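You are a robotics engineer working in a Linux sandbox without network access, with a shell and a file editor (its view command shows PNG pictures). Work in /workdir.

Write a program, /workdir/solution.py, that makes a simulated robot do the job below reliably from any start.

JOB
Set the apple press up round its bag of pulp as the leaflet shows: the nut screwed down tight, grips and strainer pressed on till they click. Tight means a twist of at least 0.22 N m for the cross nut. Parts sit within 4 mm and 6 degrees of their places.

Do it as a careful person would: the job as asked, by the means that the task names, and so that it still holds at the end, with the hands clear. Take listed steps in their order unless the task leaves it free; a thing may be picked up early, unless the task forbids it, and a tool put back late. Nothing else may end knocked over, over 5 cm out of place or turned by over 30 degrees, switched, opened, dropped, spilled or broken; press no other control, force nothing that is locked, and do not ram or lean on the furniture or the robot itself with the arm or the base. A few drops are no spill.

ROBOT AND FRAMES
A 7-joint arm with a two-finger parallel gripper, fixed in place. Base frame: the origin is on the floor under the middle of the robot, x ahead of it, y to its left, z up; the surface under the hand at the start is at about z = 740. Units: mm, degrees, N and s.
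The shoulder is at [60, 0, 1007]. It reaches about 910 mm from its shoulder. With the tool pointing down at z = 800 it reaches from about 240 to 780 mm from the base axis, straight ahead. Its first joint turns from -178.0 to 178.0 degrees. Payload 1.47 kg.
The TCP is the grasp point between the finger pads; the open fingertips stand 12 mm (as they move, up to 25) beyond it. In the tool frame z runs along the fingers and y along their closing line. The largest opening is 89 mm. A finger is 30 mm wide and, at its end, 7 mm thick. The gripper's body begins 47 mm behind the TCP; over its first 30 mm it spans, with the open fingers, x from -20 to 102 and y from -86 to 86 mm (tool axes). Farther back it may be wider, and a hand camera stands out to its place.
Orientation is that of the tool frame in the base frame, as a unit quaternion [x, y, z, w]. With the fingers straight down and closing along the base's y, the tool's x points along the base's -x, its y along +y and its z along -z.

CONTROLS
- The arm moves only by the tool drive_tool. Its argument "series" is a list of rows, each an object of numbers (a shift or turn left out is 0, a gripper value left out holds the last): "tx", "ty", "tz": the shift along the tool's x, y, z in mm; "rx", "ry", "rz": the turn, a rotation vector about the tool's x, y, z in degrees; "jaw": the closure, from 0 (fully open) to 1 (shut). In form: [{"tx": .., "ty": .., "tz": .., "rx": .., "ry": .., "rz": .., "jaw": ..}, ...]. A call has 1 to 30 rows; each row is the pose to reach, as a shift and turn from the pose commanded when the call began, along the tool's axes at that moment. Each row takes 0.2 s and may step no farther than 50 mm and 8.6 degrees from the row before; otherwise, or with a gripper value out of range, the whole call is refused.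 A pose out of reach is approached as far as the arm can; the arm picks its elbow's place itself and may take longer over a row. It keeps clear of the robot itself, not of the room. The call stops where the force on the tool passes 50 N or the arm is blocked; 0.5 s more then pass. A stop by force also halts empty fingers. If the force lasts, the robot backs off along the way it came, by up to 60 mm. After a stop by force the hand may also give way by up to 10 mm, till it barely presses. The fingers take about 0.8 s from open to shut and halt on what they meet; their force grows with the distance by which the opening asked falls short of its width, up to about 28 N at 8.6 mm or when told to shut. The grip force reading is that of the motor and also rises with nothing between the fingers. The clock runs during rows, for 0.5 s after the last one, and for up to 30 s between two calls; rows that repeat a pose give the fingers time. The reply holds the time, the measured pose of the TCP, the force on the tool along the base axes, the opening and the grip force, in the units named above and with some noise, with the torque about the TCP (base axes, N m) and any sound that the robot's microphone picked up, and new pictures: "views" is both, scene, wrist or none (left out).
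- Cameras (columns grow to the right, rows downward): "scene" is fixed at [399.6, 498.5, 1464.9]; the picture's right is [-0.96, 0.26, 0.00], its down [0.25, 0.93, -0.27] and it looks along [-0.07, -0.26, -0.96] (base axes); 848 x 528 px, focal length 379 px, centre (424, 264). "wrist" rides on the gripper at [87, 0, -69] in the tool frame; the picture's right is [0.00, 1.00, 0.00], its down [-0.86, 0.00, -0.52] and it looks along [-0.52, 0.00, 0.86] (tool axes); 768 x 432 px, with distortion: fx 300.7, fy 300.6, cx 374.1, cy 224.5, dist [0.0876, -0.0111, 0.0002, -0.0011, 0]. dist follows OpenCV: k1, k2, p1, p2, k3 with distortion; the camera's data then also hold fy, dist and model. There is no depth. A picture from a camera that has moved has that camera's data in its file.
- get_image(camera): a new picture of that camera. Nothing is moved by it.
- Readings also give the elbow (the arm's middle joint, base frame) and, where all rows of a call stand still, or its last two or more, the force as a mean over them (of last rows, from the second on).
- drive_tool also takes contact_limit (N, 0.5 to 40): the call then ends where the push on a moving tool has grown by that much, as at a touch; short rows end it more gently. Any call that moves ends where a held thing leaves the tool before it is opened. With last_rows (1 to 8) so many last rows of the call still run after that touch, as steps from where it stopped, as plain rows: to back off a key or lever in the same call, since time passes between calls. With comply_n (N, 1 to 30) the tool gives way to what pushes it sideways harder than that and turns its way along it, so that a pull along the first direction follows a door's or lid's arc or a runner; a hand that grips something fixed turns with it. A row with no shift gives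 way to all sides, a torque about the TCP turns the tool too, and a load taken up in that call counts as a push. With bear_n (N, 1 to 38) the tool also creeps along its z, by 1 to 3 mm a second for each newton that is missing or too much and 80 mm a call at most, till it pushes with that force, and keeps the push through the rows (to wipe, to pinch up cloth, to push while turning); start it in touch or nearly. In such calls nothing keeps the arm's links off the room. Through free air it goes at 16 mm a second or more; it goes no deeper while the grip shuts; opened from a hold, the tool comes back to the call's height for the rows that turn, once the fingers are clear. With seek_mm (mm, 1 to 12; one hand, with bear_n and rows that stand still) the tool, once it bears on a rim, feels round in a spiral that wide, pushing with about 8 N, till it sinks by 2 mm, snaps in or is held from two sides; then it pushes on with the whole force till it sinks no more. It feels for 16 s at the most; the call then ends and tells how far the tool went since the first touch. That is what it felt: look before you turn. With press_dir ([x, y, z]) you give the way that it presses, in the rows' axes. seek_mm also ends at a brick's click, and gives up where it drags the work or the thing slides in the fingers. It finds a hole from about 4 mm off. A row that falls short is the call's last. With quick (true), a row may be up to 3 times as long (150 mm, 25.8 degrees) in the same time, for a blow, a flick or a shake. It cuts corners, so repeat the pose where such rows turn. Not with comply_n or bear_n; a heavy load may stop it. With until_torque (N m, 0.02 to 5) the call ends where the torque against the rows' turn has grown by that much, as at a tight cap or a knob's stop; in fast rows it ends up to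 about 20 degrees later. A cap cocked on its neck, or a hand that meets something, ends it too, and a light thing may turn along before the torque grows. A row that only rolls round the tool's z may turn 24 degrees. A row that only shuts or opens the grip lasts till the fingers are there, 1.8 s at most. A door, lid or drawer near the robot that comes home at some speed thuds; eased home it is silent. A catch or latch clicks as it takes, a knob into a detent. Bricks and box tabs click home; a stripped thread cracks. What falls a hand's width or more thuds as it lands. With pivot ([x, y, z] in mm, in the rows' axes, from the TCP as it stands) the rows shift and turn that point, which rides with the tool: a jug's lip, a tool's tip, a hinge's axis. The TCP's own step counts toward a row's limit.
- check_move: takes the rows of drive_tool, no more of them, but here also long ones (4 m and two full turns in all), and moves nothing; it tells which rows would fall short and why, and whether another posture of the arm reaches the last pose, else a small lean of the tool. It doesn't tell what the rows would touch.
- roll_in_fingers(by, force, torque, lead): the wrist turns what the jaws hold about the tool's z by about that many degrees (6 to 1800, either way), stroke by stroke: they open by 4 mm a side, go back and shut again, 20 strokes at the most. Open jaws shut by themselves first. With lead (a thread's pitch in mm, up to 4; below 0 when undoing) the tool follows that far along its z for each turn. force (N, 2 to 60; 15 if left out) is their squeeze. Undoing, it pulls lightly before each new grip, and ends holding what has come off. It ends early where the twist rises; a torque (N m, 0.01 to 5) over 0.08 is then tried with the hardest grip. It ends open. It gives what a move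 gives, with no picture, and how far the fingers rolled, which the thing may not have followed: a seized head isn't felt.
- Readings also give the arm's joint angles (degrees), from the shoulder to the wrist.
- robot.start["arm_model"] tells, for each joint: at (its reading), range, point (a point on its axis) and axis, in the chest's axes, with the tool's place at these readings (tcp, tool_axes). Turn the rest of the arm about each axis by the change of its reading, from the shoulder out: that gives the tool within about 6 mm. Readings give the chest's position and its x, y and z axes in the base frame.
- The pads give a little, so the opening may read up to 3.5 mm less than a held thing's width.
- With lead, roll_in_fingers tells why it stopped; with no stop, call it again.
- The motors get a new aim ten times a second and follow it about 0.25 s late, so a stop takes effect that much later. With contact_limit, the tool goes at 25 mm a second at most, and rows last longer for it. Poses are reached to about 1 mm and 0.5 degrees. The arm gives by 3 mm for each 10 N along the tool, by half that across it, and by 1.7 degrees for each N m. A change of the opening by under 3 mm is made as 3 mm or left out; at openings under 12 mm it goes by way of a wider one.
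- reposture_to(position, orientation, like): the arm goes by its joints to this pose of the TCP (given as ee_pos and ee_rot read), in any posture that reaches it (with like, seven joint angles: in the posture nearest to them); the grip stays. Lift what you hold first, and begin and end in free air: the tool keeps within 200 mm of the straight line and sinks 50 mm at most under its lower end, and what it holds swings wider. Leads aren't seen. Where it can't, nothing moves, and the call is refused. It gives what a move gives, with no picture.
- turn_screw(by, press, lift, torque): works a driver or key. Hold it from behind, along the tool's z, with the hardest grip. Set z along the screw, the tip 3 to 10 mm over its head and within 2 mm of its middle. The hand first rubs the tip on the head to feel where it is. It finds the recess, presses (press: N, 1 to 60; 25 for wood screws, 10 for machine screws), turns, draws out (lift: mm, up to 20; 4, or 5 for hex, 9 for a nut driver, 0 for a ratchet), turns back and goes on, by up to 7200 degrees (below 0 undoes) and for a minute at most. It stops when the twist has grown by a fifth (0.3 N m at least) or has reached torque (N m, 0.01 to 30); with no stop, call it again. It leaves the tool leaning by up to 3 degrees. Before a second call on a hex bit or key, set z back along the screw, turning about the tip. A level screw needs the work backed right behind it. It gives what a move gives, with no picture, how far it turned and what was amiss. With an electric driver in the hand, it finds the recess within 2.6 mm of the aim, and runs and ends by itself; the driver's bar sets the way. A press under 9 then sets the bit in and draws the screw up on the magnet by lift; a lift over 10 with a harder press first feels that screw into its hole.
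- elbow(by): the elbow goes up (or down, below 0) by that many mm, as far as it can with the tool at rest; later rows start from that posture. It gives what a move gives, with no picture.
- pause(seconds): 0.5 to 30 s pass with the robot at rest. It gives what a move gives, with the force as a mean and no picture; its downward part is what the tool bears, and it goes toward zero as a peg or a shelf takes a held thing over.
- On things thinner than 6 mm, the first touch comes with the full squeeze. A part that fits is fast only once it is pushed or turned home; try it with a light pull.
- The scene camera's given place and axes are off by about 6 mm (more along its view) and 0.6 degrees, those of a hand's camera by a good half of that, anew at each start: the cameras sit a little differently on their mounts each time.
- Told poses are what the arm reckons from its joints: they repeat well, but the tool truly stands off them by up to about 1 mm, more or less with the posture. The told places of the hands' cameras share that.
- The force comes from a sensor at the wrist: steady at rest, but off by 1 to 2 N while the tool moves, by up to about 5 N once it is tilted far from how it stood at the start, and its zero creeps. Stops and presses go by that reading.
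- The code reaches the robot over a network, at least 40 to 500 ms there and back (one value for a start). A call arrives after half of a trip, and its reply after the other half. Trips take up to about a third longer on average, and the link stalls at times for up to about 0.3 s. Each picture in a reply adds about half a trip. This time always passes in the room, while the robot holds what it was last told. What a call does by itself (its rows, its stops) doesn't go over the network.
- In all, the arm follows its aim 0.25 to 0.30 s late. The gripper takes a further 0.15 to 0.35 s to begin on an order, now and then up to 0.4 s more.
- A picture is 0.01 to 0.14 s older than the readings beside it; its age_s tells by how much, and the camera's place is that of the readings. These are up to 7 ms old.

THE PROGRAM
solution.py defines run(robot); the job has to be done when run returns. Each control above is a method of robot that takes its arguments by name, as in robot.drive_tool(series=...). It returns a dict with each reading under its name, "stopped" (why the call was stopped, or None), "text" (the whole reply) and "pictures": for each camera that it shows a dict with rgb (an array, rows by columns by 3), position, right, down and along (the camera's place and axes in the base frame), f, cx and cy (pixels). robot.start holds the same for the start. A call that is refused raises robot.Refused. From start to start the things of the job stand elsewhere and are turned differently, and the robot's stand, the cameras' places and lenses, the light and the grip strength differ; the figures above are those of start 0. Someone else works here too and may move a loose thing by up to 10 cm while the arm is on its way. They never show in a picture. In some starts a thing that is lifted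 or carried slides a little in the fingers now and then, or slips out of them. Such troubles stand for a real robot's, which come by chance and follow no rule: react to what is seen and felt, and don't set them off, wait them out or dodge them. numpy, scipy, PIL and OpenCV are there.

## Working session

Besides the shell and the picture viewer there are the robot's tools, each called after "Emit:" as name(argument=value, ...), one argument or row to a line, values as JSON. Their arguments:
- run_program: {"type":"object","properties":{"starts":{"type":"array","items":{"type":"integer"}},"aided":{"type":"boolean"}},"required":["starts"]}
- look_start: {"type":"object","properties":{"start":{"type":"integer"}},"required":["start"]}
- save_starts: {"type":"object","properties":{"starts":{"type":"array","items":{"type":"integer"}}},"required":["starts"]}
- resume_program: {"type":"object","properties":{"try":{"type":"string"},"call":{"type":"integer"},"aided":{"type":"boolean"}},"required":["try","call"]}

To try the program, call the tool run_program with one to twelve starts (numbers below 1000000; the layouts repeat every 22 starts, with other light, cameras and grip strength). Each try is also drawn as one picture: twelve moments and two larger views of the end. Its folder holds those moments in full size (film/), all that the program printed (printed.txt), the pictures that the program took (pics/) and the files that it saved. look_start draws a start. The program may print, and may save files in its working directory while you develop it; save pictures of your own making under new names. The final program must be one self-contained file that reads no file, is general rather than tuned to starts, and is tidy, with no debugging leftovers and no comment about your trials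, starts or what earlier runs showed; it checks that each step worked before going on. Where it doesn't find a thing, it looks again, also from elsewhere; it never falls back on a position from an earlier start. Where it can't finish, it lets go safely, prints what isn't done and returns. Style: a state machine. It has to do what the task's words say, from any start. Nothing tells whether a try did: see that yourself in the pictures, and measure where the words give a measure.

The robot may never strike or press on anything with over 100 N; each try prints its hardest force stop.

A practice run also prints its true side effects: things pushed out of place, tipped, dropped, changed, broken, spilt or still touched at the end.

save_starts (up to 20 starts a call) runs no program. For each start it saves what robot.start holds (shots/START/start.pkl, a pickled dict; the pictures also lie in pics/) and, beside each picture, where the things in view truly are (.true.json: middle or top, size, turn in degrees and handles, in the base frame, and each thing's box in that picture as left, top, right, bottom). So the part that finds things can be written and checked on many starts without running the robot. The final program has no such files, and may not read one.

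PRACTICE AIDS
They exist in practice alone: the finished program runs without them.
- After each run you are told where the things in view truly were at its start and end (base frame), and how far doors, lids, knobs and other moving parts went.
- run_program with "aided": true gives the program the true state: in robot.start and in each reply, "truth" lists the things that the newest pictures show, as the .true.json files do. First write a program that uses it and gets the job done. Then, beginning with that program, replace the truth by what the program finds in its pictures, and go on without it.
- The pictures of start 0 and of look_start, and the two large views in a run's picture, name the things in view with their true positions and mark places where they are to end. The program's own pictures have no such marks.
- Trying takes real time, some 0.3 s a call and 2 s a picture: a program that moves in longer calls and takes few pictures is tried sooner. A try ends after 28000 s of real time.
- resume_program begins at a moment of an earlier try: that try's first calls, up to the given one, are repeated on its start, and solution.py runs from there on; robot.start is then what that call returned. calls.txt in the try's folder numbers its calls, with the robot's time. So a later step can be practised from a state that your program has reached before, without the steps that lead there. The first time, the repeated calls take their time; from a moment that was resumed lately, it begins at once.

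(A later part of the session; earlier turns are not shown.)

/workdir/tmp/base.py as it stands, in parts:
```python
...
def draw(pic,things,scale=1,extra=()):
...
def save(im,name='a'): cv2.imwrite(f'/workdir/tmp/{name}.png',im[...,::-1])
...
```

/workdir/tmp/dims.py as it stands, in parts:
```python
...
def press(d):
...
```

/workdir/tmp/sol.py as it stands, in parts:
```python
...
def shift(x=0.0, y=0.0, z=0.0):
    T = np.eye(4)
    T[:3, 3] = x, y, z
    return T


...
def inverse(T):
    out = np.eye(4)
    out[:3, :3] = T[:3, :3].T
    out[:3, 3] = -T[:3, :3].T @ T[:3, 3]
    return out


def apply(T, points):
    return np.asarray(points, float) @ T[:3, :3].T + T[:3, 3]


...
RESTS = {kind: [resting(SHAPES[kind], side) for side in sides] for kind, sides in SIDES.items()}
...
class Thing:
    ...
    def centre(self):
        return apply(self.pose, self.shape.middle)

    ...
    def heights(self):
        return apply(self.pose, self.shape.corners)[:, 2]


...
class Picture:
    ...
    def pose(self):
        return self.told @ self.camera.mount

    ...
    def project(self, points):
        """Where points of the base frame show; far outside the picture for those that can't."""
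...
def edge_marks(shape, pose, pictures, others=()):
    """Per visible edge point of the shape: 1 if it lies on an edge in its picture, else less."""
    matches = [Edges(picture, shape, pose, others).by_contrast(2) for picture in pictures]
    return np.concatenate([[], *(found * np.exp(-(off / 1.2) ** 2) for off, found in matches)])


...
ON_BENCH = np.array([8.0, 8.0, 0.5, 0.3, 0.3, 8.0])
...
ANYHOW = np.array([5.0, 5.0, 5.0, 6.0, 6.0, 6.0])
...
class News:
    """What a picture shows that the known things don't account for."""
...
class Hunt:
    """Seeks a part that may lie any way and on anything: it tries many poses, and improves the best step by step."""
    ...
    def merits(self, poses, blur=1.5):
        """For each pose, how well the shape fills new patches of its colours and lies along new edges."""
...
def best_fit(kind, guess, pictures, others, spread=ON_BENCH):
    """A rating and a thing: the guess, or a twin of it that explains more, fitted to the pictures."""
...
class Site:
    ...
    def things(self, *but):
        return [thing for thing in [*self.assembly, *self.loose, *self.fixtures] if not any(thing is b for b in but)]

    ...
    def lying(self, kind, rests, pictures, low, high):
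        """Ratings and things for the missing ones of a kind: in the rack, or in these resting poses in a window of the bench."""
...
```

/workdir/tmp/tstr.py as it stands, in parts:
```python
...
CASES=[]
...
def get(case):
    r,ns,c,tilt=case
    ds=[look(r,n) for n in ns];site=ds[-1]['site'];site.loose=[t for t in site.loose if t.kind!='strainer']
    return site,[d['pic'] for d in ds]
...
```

```bash
cd /workdir && cat src/c_pictures.py
```

```text
# ---------------------------------------------------------------- pictures

# Each colour is a stretch of (log red/green, log blue/green), taken from the bench's own, and a spread.
HUES = [(BENCH, (0.0, 0.0), (0.02, 0.02), 0.04), (WOOD, (0.33, -0.16), (0.47, -0.34), 0.065),
        (RED, (0.75, 0.12), (1.9, 0.0), 0.12), (GREEN, (-0.32, -0.26), (-0.75, -0.48), 0.08),
        (YELLOW, (0.22, -0.58), (0.5, -1.6), 0.11), (BLUE, (0.02, 0.42), (-0.55, 0.75), 0.08),
        (WHITE, (0.12, 0.21), (0.19, 0.07), 0.045), (CLOTH, (0.23, -0.03), (0.255, -0.09), 0.025)]
FINGERS_IN_VIEW = (0.0, 38.0, 104.0)


class Camera:
    """What is learnt of a camera: how it truly sits against its told pose, and how the bench looks in it."""

    def __init__(self):
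        self.mount = np.eye(4)
        self.bench = np.array([-0.15, -0.17, 4.95])

    def colours(self, rgb):
        """Each pixel's colour class."""
        logs = np.log(cv2.GaussianBlur(rgb, (0, 0), 0.7) + 8)
        tone = np.dstack([logs[..., 0] - logs[..., 1], logs[..., 2] - logs[..., 1], logs[..., 1]])
        red, blue = tone[..., 0], tone[..., 1]
        greenish = (np.abs(red + blue + 0.34) < 0.13) & (np.abs(red - blue) < 0.25) & (tone[..., 2] > 4.0)
        if greenish.mean() > 0.06:
            self.bench = np.median(tone[greenish], axis=0)
        tone -= self.bench.astype(np.float32)
        misfits = []
        for _, one, other, spread in HUES:
            span, off = np.float32(np.subtract(other, one)), tone[..., :2] - np.float32(one)
            misfits.append(length(off - np.clip(off @ span / (span @ span), 0, 1)[..., None] * span) / spread)
        colours = np.array([hue[0] for hue in HUES], np.uint8)[np.argmin(misfits, axis=0)]
        colours[(colours == WHITE) & (tone[..., 2] < -0.2)] = DARK
        colours[(rgb[..., 0] > 245) & (tone[..., 1] < -0.1) & (colours != YELLOW)] = WOOD
        return colours


class Picture:
    def __init__(self, data, camera):
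        self.rgb = np.asarray(data["rgb"], np.float32)
        self.camera, self.fingers = camera, []
        self.colours = camera.colours(self.rgb)
        self.told = shift(*data["position"])
        self.told[:3, :3] = Rotation.from_matrix(np.c_[data["right"], data["down"], data["along"]]).as_matrix()
        self.focal = np.array([data["f"], data.get("fy", data["f"])])
        self.centre = np.array([data["cx"], data["cy"]])
        self.lens = np.array(data.get("dist", np.zeros(5)), float)
        self.size = np.array(self.rgb.shape[1::-1])
        self.masks = {}

    @property
    def pose(self):
        return self.told @ self.camera.mount

    def mask(self, colours):
        """1 where the picture has one of the colours; steel may look white or dark."""
        key = frozenset(colours) | ({WHITE, DARK} if STEEL in colours else set())
        if key not in self.masks:
            self.masks[key] = cv2.GaussianBlur(np.isin(self.colours, list(key)).astype(np.float32), (0, 0), 0.7)
        return self.masks[key]

    def project(self, points):
        """Where points of the base frame show; far outside the picture for those that can't."""
        local = apply(inverse(self.pose), points)
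        depth = np.maximum(local[..., 2], 1.0)
        x, y = local[..., 0] / depth, local[..., 1] / depth
        k1, k2, p1, p2, k3 = self.lens
        r2 = np.minimum(x * x + y * y, 4.0)
        grow, near = 1 + r2 * (k1 + r2 * (k2 + r2 * k3)), r2 < 4.0
        bent = np.stack([x * grow + near * (2 * p1 * x * y + p2 * (r2 + 2 * x * x)),
                         y * grow + near * (p1 * (r2 + 2 * y * y) + 2 * p2 * x * y)], -1)
        return np.where(local[..., 2:] > 1.0, bent * self.focal + self.centre, -1e4)

    def holds(self, pixels, margin=2):
        return ((pixels >= margin) & (pixels <= self.size - 1 - margin)).all(-1)

    def on_level(self, pixels, z):
        """The points at height z that show at these pixels."""
        matrix = np.array([[self.focal[0], 0, self.centre[0]], [0, self.focal[1], self.centre[1]], [0, 0, 1]])
        flat = cv2.undistortPoints(np.asarray(pixels, float).reshape(-1, 1, 2), matrix, self.lens)
        rays, eye = level(flat.reshape(-1, 2), 1) @ self.pose[:3, :3].T, self.pose[:3, 3]
        return eye + rays * ((z - eye[2]) / np.minimum(rays[:, 2], -1e-3))[:, None]

    def uncovered(self, things):
        """1 where none of the things, each (shape, pose), nor the fingers cover the picture."""
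        free = np.ones(self.rgb.shape[:2], np.uint8)
        for shape, pose in [*things, *self.fingers]:
            for corners, _ in shape.solids:
                pixels = self.project(apply(pose, corners))
                pixels = pixels[self.holds(pixels, -900)]
                if len(pixels) > 2:
                    cv2.fillConvexPoly(free, cv2.convexHull(pixels.round().astype(np.int32)), 0)
        return cv2.erode(free, np.ones((5, 5), np.uint8)).astype(np.float32)


def sample(image, pixels):
    """The image's values at a two-dimensional array of pixel places."""
    if not pixels.size:
        return np.zeros(pixels.shape[:2] + image.shape[2:])
    return cv2.remap(image, np.ascontiguousarray(pixels, np.float32), None, cv2.INTER_LINEAR)


def first_met(things, eye, points):
    """For the rays from the eye through the points: the share of the way at which each first meets one of the
    things, each (shape, pose), and the colour that it meets.  Rays that meet none go on to the bench."""
    share, colours = np.full(len(points), np.inf), np.full(len(points), BENCH)
    for shape, pose in things:
        back = inverse(pose)
        origin, targets = apply(back, eye), apply(back, points)
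        for near in batches(np.flatnonzero(length(np.cross(unit(targets - origin), shape.middle - origin)) < shape.radius)):
            met, colour = shape.first_hit(origin, targets[near])
            nearer = met < share[near]
            share[near[nearer]], colours[near[nearer]] = met[nearer], colour[nearer]
    return share, colours


class Edges:
    """The edges of a shape that a picture can show past other things, each (shape, pose)."""

    def __init__(self, picture, shape, pose, others=()):
        self.picture, eye = picture, picture.pose[:3, 3]
        local_eye = apply(inverse(pose), eye)
        facing = np.einsum("nkj,nj->nk", shape.normals, unit(local_eye - shape.points))
        outline = (facing.min(1) <= 0) & (facing.max(1) > 0)
        index = np.flatnonzero(outline | shape.sharp & (facing.min(1) > 0.2))
        index = index[picture.holds(picture.project(apply(pose, shape.points[index])), 4)]
        outward = np.cross(shape.tangents[index], shape.points[index] - local_eye)
        outward = unit(outward * np.sign((outward * shape.normals[index].sum(1)).sum(1) + 1e-9)[:, None])
        beside = outline[index] * 2.5 * length(shape.points[index] - local_eye) / picture.focal[0]
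        lifted = shape.points[index] + 0.3 * unit(shape.normals[index].sum(1)) + outward * beside[:, None]
        share, behind = first_met([(shape, pose), *picture.fingers, *others], eye, apply(pose, lifted))
        seen = share >= 1
        index = index[seen]
        self.points, self.colours = shape.points[index], shape.colours[index]
        self.pixels = picture.project(apply(pose, self.points))
        along = unit(picture.project(apply(pose, self.points + 0.5 * shape.tangents[index])) - self.pixels)
        self.normals = along[:, ::-1] * [1, -1]
        moved = picture.project(apply(pose, self.points + 0.5 * outward[seen])) - self.pixels
        self.normals[(self.normals * moved).sum(1) < 0] *= -1
        self.outline = outline[index]
        self.standing_out = self.outline & np.isin(self.colours, shape.palette) & ~np.isin(behind[seen], shape.palette)
        self.palette = shape.palette

    def profiles(self, image, offsets):
        """The image along each normal, smoothed a little along the edge."""
        line = self.pixels[:, None] + self.normals[:, None] * offsets[None, :, None]
        side = (self.normals[:, ::-1] * [1, -1])[:, None]
        return sum(sample(image, line + k * side) for k in (-1, 0, 1)) / 3

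    def by_colour(self, reach):
        """How far along each normal the shape's colours end, and where that is found."""
        offsets = np.arange(-reach - 2.0, reach + 2.01)
        values = self.profiles(self.picture.mask(self.palette), offsets)
        off, found = best_peaks(values[:, :-2] - values[:, 2:], offsets[1:-1], reach, 0.3)
        return off, found & self.standing_out

    def by_contrast(self, reach):
        """How far along each normal the picture has an edge, and where one is found."""
        offsets = np.arange(-reach - 1.0, reach + 1.01, 0.5)
        values = self.profiles(self.picture.rgb, offsets)
        return best_peaks(length(values[:, 3:] - values[:, :-3]), (offsets[3:] + offsets[:-3]) / 2, reach, 12.0)

    def outline_marks(self):
        """Per outline point: 1 if the shape's colour is inside it and not outside, else less."""
        inside, outside = self.profiles(self.picture.mask(self.palette), np.array([-2.0, 2.5]))[self.standing_out].T
        return inside * (1 - outside)


def best_peaks(strength, offsets, reach, floor):
    """Per row, the offset of the peak that is strongest for its distance, and whether there is one."""
    middle = strength[:, 1:-1]
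    peak = (middle >= strength[:, :-2]) & (middle > strength[:, 2:]) & (middle > floor)
    merit = peak * np.sqrt(np.abs(middle)) * np.exp(-(offsets[1:-1] / reach) ** 2)
    k, rows = merit.argmax(1) + 1, np.arange(len(strength))
    before, at, after = strength[rows, k - 1], strength[rows, k], strength[rows, k + 1]
    fine = 0.5 * (after - before) / np.maximum(2 * at - before - after, 1e-6)
    return offsets[k] + np.clip(fine, -0.5, 0.5) * (offsets[1] - offsets[0]), peak.any(1)


COARSE = ((Edges.by_colour, 12), (Edges.by_colour, 7), (Edges.by_colour, 4))
WIDE = ((Edges.by_contrast, 6), (Edges.by_contrast, 4))
FINE = ((Edges.by_contrast, 3), (Edges.by_contrast, 2), (Edges.by_contrast, 1.5))


def sight_fingers(pictures, tool, opening):
    """Shifts the camera's mount till the open fingers, dark in all the pictures, show where they are.
    The tool's pose is that of the last picture."""
    picture, grey = pictures[-1], np.median([picture.rgb.mean(2) for picture in pictures], axis=0).astype(np.float32)
    rows = np.array([np.r_[point + [0, opening / 2, 0], outward] for a, b, outward in FINGER_OUTLINE
                     for point in np.linspace(a, b, 3 + int(length(np.subtract(a, b)) / 1.5))])
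    rows = np.r_[rows, rows * [1, -1, 1, 1, -1, 1]]
    points, outward = apply(tool, rows[:, :3]), rows[:, 3:] @ tool[:3, :3].T
    for step, count in ((1.0, 8), (0.4, 4), (0.1, 5), (0.03, 4)):
        steps = step * np.arange(-count, count + 1)
        shifts = box(steps, steps, 2 * steps)
        moved, across = points - (shifts @ picture.pose[:3, :3].T)[:, None], max(step, 0.4) * outward
        contrast = sample(grey, picture.project(moved + across)) - sample(grey, picture.project(moved - across))
        picture.camera.mount = picture.camera.mount @ shift(*shifts[np.sqrt(np.maximum(contrast, 0) + 2).sum(1).argmax()])


def fit(things, pictures, spread, frame, rounds, others=(), camera=None):
    """The rigid motion that lays the things' edges on those in the pictures.  It is sought in the given frame,
    with the spreads as its likely size.  With a camera, the turn of its mount about the fingers is fitted too."""
    spread = np.r_[spread, (0.3, 0.3, 0.3) if camera else ()]
    free, x = np.flatnonzero(spread), np.zeros(len(spread))
    mount = camera.mount if camera else None

    def motion(values):
        if camera:
            camera.mount = mount @ about(FINGERS_IN_VIEW, turn(*values[6:]))
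        return frame @ nudge(values) @ inverse(frame)

    def residuals(values):
        moved = motion(values)
        return np.concatenate([((picture.project(apply(moved, points)) - targets) * normals).sum(1)
                               for picture, points, targets, normals in pairs])

    for search, reach in rounds:
        pairs, moved = [], motion(x)
        placed = [(shape, moved @ pose) for shape, pose in things]
        for picture, (k, (shape, pose)) in itertools.product(pictures, enumerate(things)):
            edges = Edges(picture, *placed[k], [*placed[:k], *placed[k + 1:], *others])
            off, found = search(edges, reach)
            targets = edges.pixels + edges.normals * off[:, None]
            pairs.append((picture, apply(pose, edges.points[found]), targets[found], edges.normals[found]))
        if sum(len(pair[1]) for pair in pairs) < 10:
            break
        miss = residuals(x)
        slopes = np.array([(residuals(x + 0.01 * np.eye(len(x))[k]) - miss) / 0.01 for k in free]).T
        step, prior = np.zeros(len(free)), 1 / spread[free] ** 2
        for scale in (0.6, 0.4, 0.3, 0.25, 0.25):
            weight = 0.3 / (1 + ((miss + slopes @ step) / (scale * reach)) ** 2)
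            step = -np.linalg.solve(slopes.T @ (slopes * weight[:, None]) + np.diag(prior),
                                    slopes.T @ (weight * miss) + prior * x[free])
        x[free] += step
    return motion(x)


def centre_of(shape, pose):
    return apply(pose, shape.middle)


def refine(shape, pose, pictures, spread, rounds, others=()):
    """The pose fitted to the pictures; the spreads are along and about the base's axes."""
    return fit([(shape, pose)], pictures, spread, shift(*centre_of(shape, pose)), rounds, others) @ pose


def best_of(shape, pose, motions, costs, picture, others):
    """The pose after that one of many small motions which lays most of the shape's edges on contrasts, for its cost."""
    edges, poses = Edges(picture, shape, pose, others), np.array(motions) @ pose
    if not len(edges.points):
        return pose
    pixels, smooth = picture.project(np.array([apply(one, edges.points) for one in poses])), cv2.GaussianBlur(picture.rgb, (0, 0), 0.6)
    contrast = length(sample(smooth, pixels + 1.2 * edges.normals) - sample(smooth, pixels - 1.2 * edges.normals))
    return poses[(np.sqrt(np.minimum(contrast / 30, 1)).mean(1) - costs).argmax()]


def likeness(shape, pose, pictures, others=()):
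    """The share of the shape's outline that the pictures' colours bear out."""
    marks = np.concatenate([Edges(picture, shape, pose, others).outline_marks() for picture in pictures])
    return marks.sum() / (len(marks) + 4)


def edge_marks(shape, pose, pictures, others=()):
    """Per visible edge point of the shape: 1 if it lies on an edge in its picture, else less."""
    matches = [Edges(picture, shape, pose, others).by_contrast(2) for picture in pictures]
    return np.concatenate([[], *(found * np.exp(-(off / 1.2) ** 2) for off, found in matches)])


def support(shape, pose, pictures, others=()):
    """The share of the shape's visible edges that lie on an edge in the pictures."""
    marks = edge_marks(shape, pose, pictures, others)
    return marks.sum() / (len(marks) + 4)


def best_refined(shape, guesses, pictures, spread, rounds, others):
    """The support and pose of that guess which the pictures' edges bear out best once it is fitted to them."""
    poses = [refine(shape, guess, pictures, spread, rounds, others) for guess in guesses]
    return max(((support(shape, pose, pictures, others), pose) for pose in poses), key=lambda pair: pair[0])
```

```bash
cd /workdir/tmp && cat > t9.py <<'E'
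from tstr import *
rows=[]
for case in CASES[-4:]:
    site,pics=get(case);ims=[]
    for pic in pics:
        p=pic.project(case[2]).astype(int);x0,y0=np.maximum(p-28,0)
        im=draw(pic,[],6)[y0*6:(y0+56)*6,x0*6:(x0+56)*6];ims.append(np.pad(im,((0,336-im.shape[0]),(0,336-im.shape[1]),(0,0))))
        print(case[1],(pic.pose[:3,3]-case[2]).round())
    rows.append(np.hstack(ims))
save(np.vstack(rows))
E
OMP_NUM_THREADS=1 python3 t9.py; grep -n "TRUE" ../runs/038_start129/log.txt | tail -20; tail -30 ../runs/038_start129/printed.txt
```

```text
[723, 727, 731, 735] [-43. -64. 329.]
[723, 727, 731, 735] [-10. 103. 281.]
[723, 727, 731, 735] [ -52. -239.  280.]
[723, 727, 731, 735] [-212. -105.  281.]
[840, 844, 848, 852] [  3.  -0. 329.]
[840, 844, 848, 852] [ 14. 168. 280.]
[840, 844, 848, 852] [  18. -175.  279.]
[840, 844, 848, 852] [-160.  -65.  280.]
[903, 907, 911, 915] [  5.   6. 328.]
[903, 907, 911, 915] [ 52. 170. 280.]
[903, 907, 911, 915] [ -16. -167.  281.]
[903, 907, 911, 915] [-167.  -23.  281.]
[950, 954, 958, 962] [  2.   1. 329.]
[950, 954, 958, 962] [ 51. 165. 280.]
[950, 954, 958, 962] [ -20. -171.  281.]
[950, 954, 958, 962] [-169.  -25.  280.]
block: it left the fingers
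strainer: it left the fingers
strainer: no grasp fits
strainer: it isn't seen in the fingers
strainer: it has slid too far in the fingers
strainer: it isn't seen in its place
strainer: it is stuck
strainer: the fingers didn't close on it
strainer: it is stuck
strainer: the fingers didn't close on it
strainer: it has slid too far in the fingers
strainer: it isn't in view
strainer: no grasp fits
strainer: it left the fingers
strainer: no grasp fits
strainer: no grasp fits
strainer: no grasp fits
strainer: no grasp fits
strainer: no grasp fits
strainer: no grasp fits
strainer: no grasp fits
Not done: strainer
```

View /workdir/tmp/a.png

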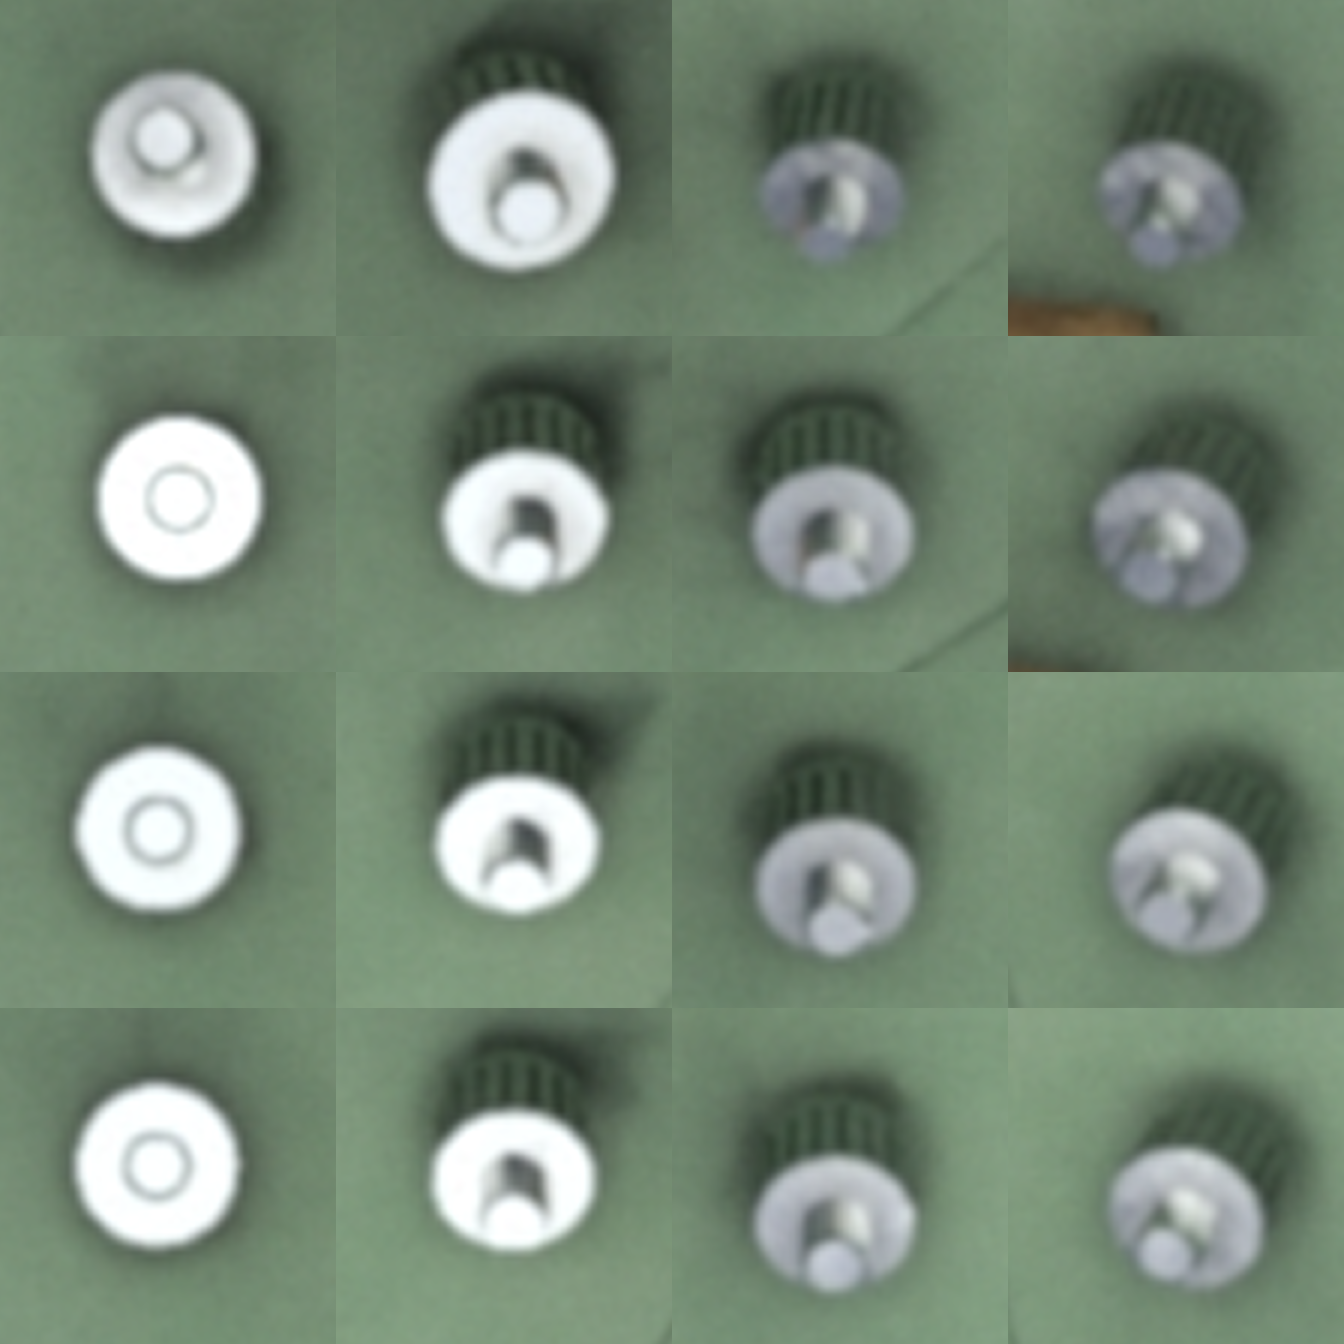

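```bash
cd /workdir && sed -n 1,210p src/a_geometry.py
```

```text
"""Sets the apple press up round its bag of pulp, in the leaflet's order.

Lengths are in mm and angles in degrees; a pose is a 4 x 4 matrix in the base frame.
"""
import itertools

import cv2
import numpy as np
from scipy.ndimage import minimum_filter1d
from scipy.spatial import ConvexHull
from scipy.spatial.transform import Rotation

BENCH_Z = 740.0
BENCH, WOOD, RED, GREEN, YELLOW, BLUE, DARK, WHITE, CLOTH, STEEL, PAPER = range(11)


class Trouble(Exception):
    """A step didn't go as it should."""


# ---------------------------------------------------------------- poses

def shift(x=0.0, y=0.0, z=0.0):
    T = np.eye(4)
    T[:3, 3] = x, y, z
    return T


def turn(x=0.0, y=0.0, z=0.0):
    """The pose of a rotation vector."""
    T = np.eye(4)
    T[:3, :3] = cv2.Rodrigues(np.radians([x, y, z]))[0]
    return T


def nudge(v):
    return shift(*v[:3]) @ turn(*v[3:6])


def nudges(vectors):
    """nudge() for many vectors at once."""
    poses = np.tile(np.eye(4), (len(vectors), 1, 1))
    poses[:, :3, :3], poses[:, :3, 3] = Rotation.from_rotvec(vectors[:, 3:], degrees=True).as_matrix(), vectors[:, :3]
    return poses


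def about(point, motion):
    """The motion, made about this point."""
    return shift(*point) @ motion @ shift(*-np.asarray(point))


def inverse(T):
    out = np.eye(4)
    out[:3, :3] = T[:3, :3].T
    out[:3, 3] = -T[:3, :3].T @ T[:3, 3]
    return out


def apply(T, points):
    return np.asarray(points, float) @ T[:3, :3].T + T[:3, 3]


def as_vector(T):
    """The shift and rotation vector that nudge() turns into T."""
    return np.r_[T[:3, 3], Rotation.from_matrix(T[:3, :3]).as_rotvec(degrees=True)]


def length(v):
    return np.sqrt(np.einsum("...i,...i", v, v))


def unit(v):
    return v / np.maximum(length(v), 1e-9)[..., None]


def wrap(angle):
    return (angle + 180.0) % 360.0 - 180.0


def bearing(v):
    return np.degrees(np.arctan2(v[1], v[0]))


def angle_between(a, b):
    return np.degrees(np.arccos(np.clip((unit(a) * unit(b)).sum(-1), -1, 1)))


def blend(A, B, share):
    """The pose that share of the way from A to B."""
    return A @ nudge(as_vector(inverse(A) @ B) * share)


def batches(rows, size=1000):
    return [rows[first:first + size] for first in range(0, len(rows), size)]


def nearest_on(way, point):
    """The pose on a way through poses that comes nearest to a point."""
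    poses = []
    for A, B in zip(way, way[1:]):
        span = (B - A)[:3, 3]
        poses.append(blend(A, B, np.clip((point - A[:3, 3]) @ span / (span @ span + 1e-9), 0, 1)))
    return min(poses, key=lambda pose: length(pose[:3, 3] - point))


# ---------------------------------------------------------------- shapes

def arc(radius, first=0.0, last=360.0, centre=(0.0, 0.0)):
    count = int(np.ceil(abs(last - first) / np.clip(55 / np.sqrt(radius), 5, 20)))
    a = np.radians(np.linspace(first, last, count + 1))
    return np.c_[np.cos(a), np.sin(a)] * radius + centre


def level(outline, z):
    return np.c_[outline, np.full(len(outline), float(z))]


def prism(outline, low, high):
    return np.r_[level(outline, low), level(outline, high)]


def box(xs, ys, zs):
    return np.array(list(itertools.product(xs, ys, zs)), float)


def lathe(*rings, centre=(0.0, 0.0)):
    """A convex turned body from (radius, height) pairs."""
    angles = np.radians(np.arange(0.5, 24, 1 if rings[0][0] < 20 else 0.5) * 15)
    circle = np.c_[np.cos(angles), np.sin(angles)]
    return np.vstack([level(circle * radius + centre, z) for radius, z in rings])


def sector(inner, outer, first, last, low, high):
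    return prism(np.r_[arc(outer, first, last), arc(inner, first, last)[[0, -1]]], low, high)


def centroid(hull):
    inside = hull.points.mean(0)
    cones = hull.points[hull.simplices] - inside
    return inside + np.average(cones.sum(1) / 4, 0, np.abs(np.linalg.det(cones)))


class Shape:
    """A rigid thing made of convex solids, each (corners, colour), and of marks on its faces,
    each (line, normal).  It knows its edges, what it hides and how far points are from it."""

    def __init__(self, solids, marks=(), step=3.0):
        hulls = [ConvexHull(corners) for corners, _ in solids]
        faces = [np.unique(hull.equations.round(5) + 0.0, axis=0) for hull in hulls]
        self.solids = [(hull.points[hull.vertices], colour) for hull, (_, colour) in zip(hulls, solids)]
        counts = [len(planes) for planes in faces]
        self.stacks = [np.float32([planes for planes in faces if len(planes) == count]) for count in np.unique(counts)]
        self.stack_colours = np.array([colour for _, colour in solids])[np.argsort(counts, kind="stable")]
        self.palette = sorted({colour for _, colour in solids} - {STEEL}) or [STEEL]
        self.corners = np.vstack([corners for corners, _ in self.solids])
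        self.low, self.high = self.corners.min(0), self.corners.max(0)
        self.middle = (self.low + self.high) / 2
        self.radius = length(self.corners - self.middle).max()
        self.hull = ConvexHull(self.corners).equations
        self.balance = np.average([centroid(hull) for hull in hulls], 0, [hull.volume for hull in hulls])
        edges = [edge for hull, (_, colour) in zip(hulls, solids) for edge in self._edges(hull, colour)]
        edges += [(a, b, normal, normal, -1, True) for line, normal in marks for a, b in zip(line, line[1:])]
        self._sample(edges, step)

    @staticmethod
    def _edges(hull, colour):
        for i, (triangle, neighbours) in enumerate(zip(hull.simplices, hull.neighbors)):
            for k, j in enumerate(neighbours):
                one, other = hull.equations[i, :3], hull.equations[j, :3]
                if i < j and one @ other < 0.99995:
                    a, b = hull.points[np.delete(triangle, k)]
                    yield a, b, one, other, colour, one @ other < 0.6

    def _sample(self, edges, step):
        rows = []
        for a, b, one, other, colour, sharp in edges:
            count = max(1, int(round(length(b - a) / step)))
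            for share in (np.arange(count) + 0.5) / count:
                rows.append(np.r_[a + (b - a) * share, unit(b - a), one, other, colour, sharp])
        rows = np.array(rows)
        point, one, other = rows[:, 0:3], rows[:, 6:9], rows[:, 9:12]
        cosine = (one * other).sum(1, keepdims=True)
        bare = np.ones(len(rows), bool)
        for normal, away in ((one, other), (other, one)):
            bare &= self.distance(point + 0.2 * normal - 0.3 * unit(away - cosine * normal)) > 0
        rows = rows[bare]
        self.points, self.tangents = rows[:, 0:3], rows[:, 3:6]
        self.normals = rows[:, 6:12].reshape(-1, 2, 3)
        self.colours, self.sharp = rows[:, 12].astype(int), rows[:, 13] > 0

    def distance(self, points):
        """A lower bound of each point's distance; below 0 inside."""
        points = np.float32([*points.T, np.ones(len(points))])
        return np.min([(planes @ points).max(1).min(0) for planes in self.stacks], 0)

    def lowest(self, ups):
        """The height of the shape's lowest point along each of these directions."""
        return np.concatenate([[], *((batch @ self.corners.T).min(1) for batch in batches(ups))])

    def first_hit(self, eye, points):
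        """For the rays from the eye through the points: the share of the way at which each
        meets the shape (infinite if it doesn't), and the colour that it meets."""
        rays, nearness = np.float32(points - eye).T, []
        for planes in self.stacks:
            heights = (planes @ np.float32([*eye, 1]))[..., None] + 1e-9
            met = planes[..., :3] / -heights @ rays
            enter, leave = met.min(1, where=heights > 0, initial=1e9), met.max(1, where=heights < 0, initial=0)
            nearness.extend(np.where(enter > leave, enter, 0))
        with np.errstate(divide="ignore"):
            return 1 / np.max(nearness, 0), self.stack_colours[np.argmax(nearness, 0)]
```

```bash
cd /workdir/tmp && cat > t10.py <<'E'
from tstr import *
tl=lambda t:np.degrees(np.arccos(np.clip(t.pose[2,2],-1,1)))
rows=[]
print([np.degrees(np.arccos(r[2,2])) for r in RESTS['strainer']])
for case in CASES[-4:]:
    site,pics=get(case);known=site.things()
    hunt=Hunt('strainer',[News(p,site) for p in pics],site.press.pose)
    g=shift(*case[2][:2],site.bench_z)@RESTS['strainer'][1]
    for sp in (ON_BENCH,ANYHOW):
        rt,th=best_fit('strainer',g,pics,known,sp)
        print('  seeded',th.centre.round(),'%.0f'%tl(th),th.pose[:3,2].round(2),rt,edge_marks(*th,pics,known).sum(),hunt.merits(th.pose[None]),th.heights.min()-site.bench_z)
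        if sp is ON_BENCH: t=th
    middle=apply(inverse(site.press.pose),case[2])[:2]
    print([(round(r,2),th.centre.round(),round(tl(th))) for r,th in site.lying('strainer',RESTS['strainer'],pics,middle-200,middle+200)])
    ims=[]
    for pic in pics:
        p=pic.project(case[2]).astype(int);x0,y0=np.maximum(p-28,0)
        ims.append(draw(pic,[tuple(t)],6)[y0*6:(y0+56)*6,x0*6:(x0+56)*6])
    rows.append(np.hstack(ims))
save(np.vstack(rows[1:3]))
E
OMP_NUM_THREADS=1 python3 t10.py
```

```text
[np.float64(89.99999999999999), np.float64(180.0)]
  seeded [579.   4. 759.] 180 [ 0. -0. -1.] 0.6008256457073421 284.99183382044737 [1.14] -0.03768516631555485
  seeded [579.   4. 760.] 174 [ 0.08  0.07 -0.99] 0.6326125817116831 289.15554479039946 [1.12] 0.3098418293704981
[(np.float64(0.12), array([323.,  -6., 752.]), 90), (np.float64(0.12), array([320.,   4., 752.]), 90), (np.float64(0.16), array([318.,  -8., 752.]), 90), (np.float64(0.14), array([409.,  80., 752.]), 90), (np.float64(0.07), array([317.,  -6., 759.]), 180), (np.float64(0.07), array([317.,  -6., 759.]), 180), (np.float64(0.07), array([317.,  -6., 759.]), 180), (np.float64(0.1), array([405.,  82., 759.]), 180), (np.float64(0.13), array([656.,  31., 791.]), 0), (np.float64(0.06), array([695.,  -8., 791.]), 0), (np.float64(0.23), array([740., -61., 791.]), 0)]
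  seeded [579.   5. 759.] 180 [ 0. -0. -1.] 0.6343586860898791 305.17955060700285 [1.08] -0.04542565467488657
  seeded [579.   5. 760.] 178 [ 0.03  0.02 -1.  ] 0.6406282168249094 302.34078564468734 [1.09] 0.061758371385167266
[(np.float64(0.18), array([323.,  -2., 752.]), 90), (np.float64(0.18), array([328.,   2., 752.]), 90), (np.float64(0.17), array([322.,   7., 752.]), 90), (np.float64(0.13), array([317.,   3., 752.]), 90), (np.float64(0.12), array([321.,  -2., 759.]), 180), (np.float64(0.11), array([321.,  -2., 759.]), 180), (np.float64(0.11), array([321.,  -2., 759.]), 180), (np.float64(0.12), array([456., 131., 759.]), 180), (np.float64(0.12), array([659.,  42., 791.]), 0), (np.float64(0.08), array([693., -12., 791.]), 0), (np.float64(0.22), array([739., -61., 791.]), 0)]
  seeded [499. -94. 759.] 180 [-0.  0. -1.] 0.6541235954433035 305.58862542188643 [1.] -0.08154413373165426
  seeded [500. -94. 759.] 177 [ 0.04 -0.04 -1.  ] 0.6466124288121756 320.19460444762035 [1.22] -0.933257553087742
[(np.float64(0.13), array([429., 101., 752.]), 90), (np.float64(0.13), array([395.,  65., 752.]), 90), (np.float64(0.16), array([493., 164., 752.]), 90), (np.float64(0.15), array([439., 112., 752.]), 90), (np.float64(0.09), array([425.,  99., 759.]), 180), (np.float64(0.09), array([392.,  68., 759.]), 180), (np.float64(0.12), array([439., 114., 759.]), 180), (np.float64(0.11), array([318., -10., 759.]), 180), (np.float64(0.11), array([662.,  28., 791.]), 0), (np.float64(0.09), array([691.,  -4., 791.]), 0), (np.float64(0.17), array([738., -60., 791.]), 0)]
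  seeded [499. -94. 759.] 180 [ 0.  0. -1.] 0.6467893885892221 308.6138488141218 [1.16] 0.04018633535429217
  seeded [499. -94. 760.] 178 [ 0.04 -0.02 -1.  ] 0.648469146507719 318.434686362034 [1.2] 0.1271289480997666
[(np.float64(0.16), array([424.,  97., 752.]), 90), (np.float64(0.14), array([404.,  72., 753.]), 90), (np.float64(0.14), array([318.,  -8., 752.]), 90), (np.float64(0.14), array([389.,  60., 752.]), 90), (np.float64(0.1), array([419.,  96., 759.]), 180), (np.float64(0.1), array([395.,  69., 759.]), 180), (np.float64(0.11), array([434., 111., 759.]), 180), (np.float64(0.08), array([323., -11., 759.]), 180), (np.float64(0.12), array([653.,  28., 791.]), 0), (np.float64(0.15), array([692., -10., 791.]), 0), (np.float64(0.17), array([740., -60., 791.]), 0)]
```

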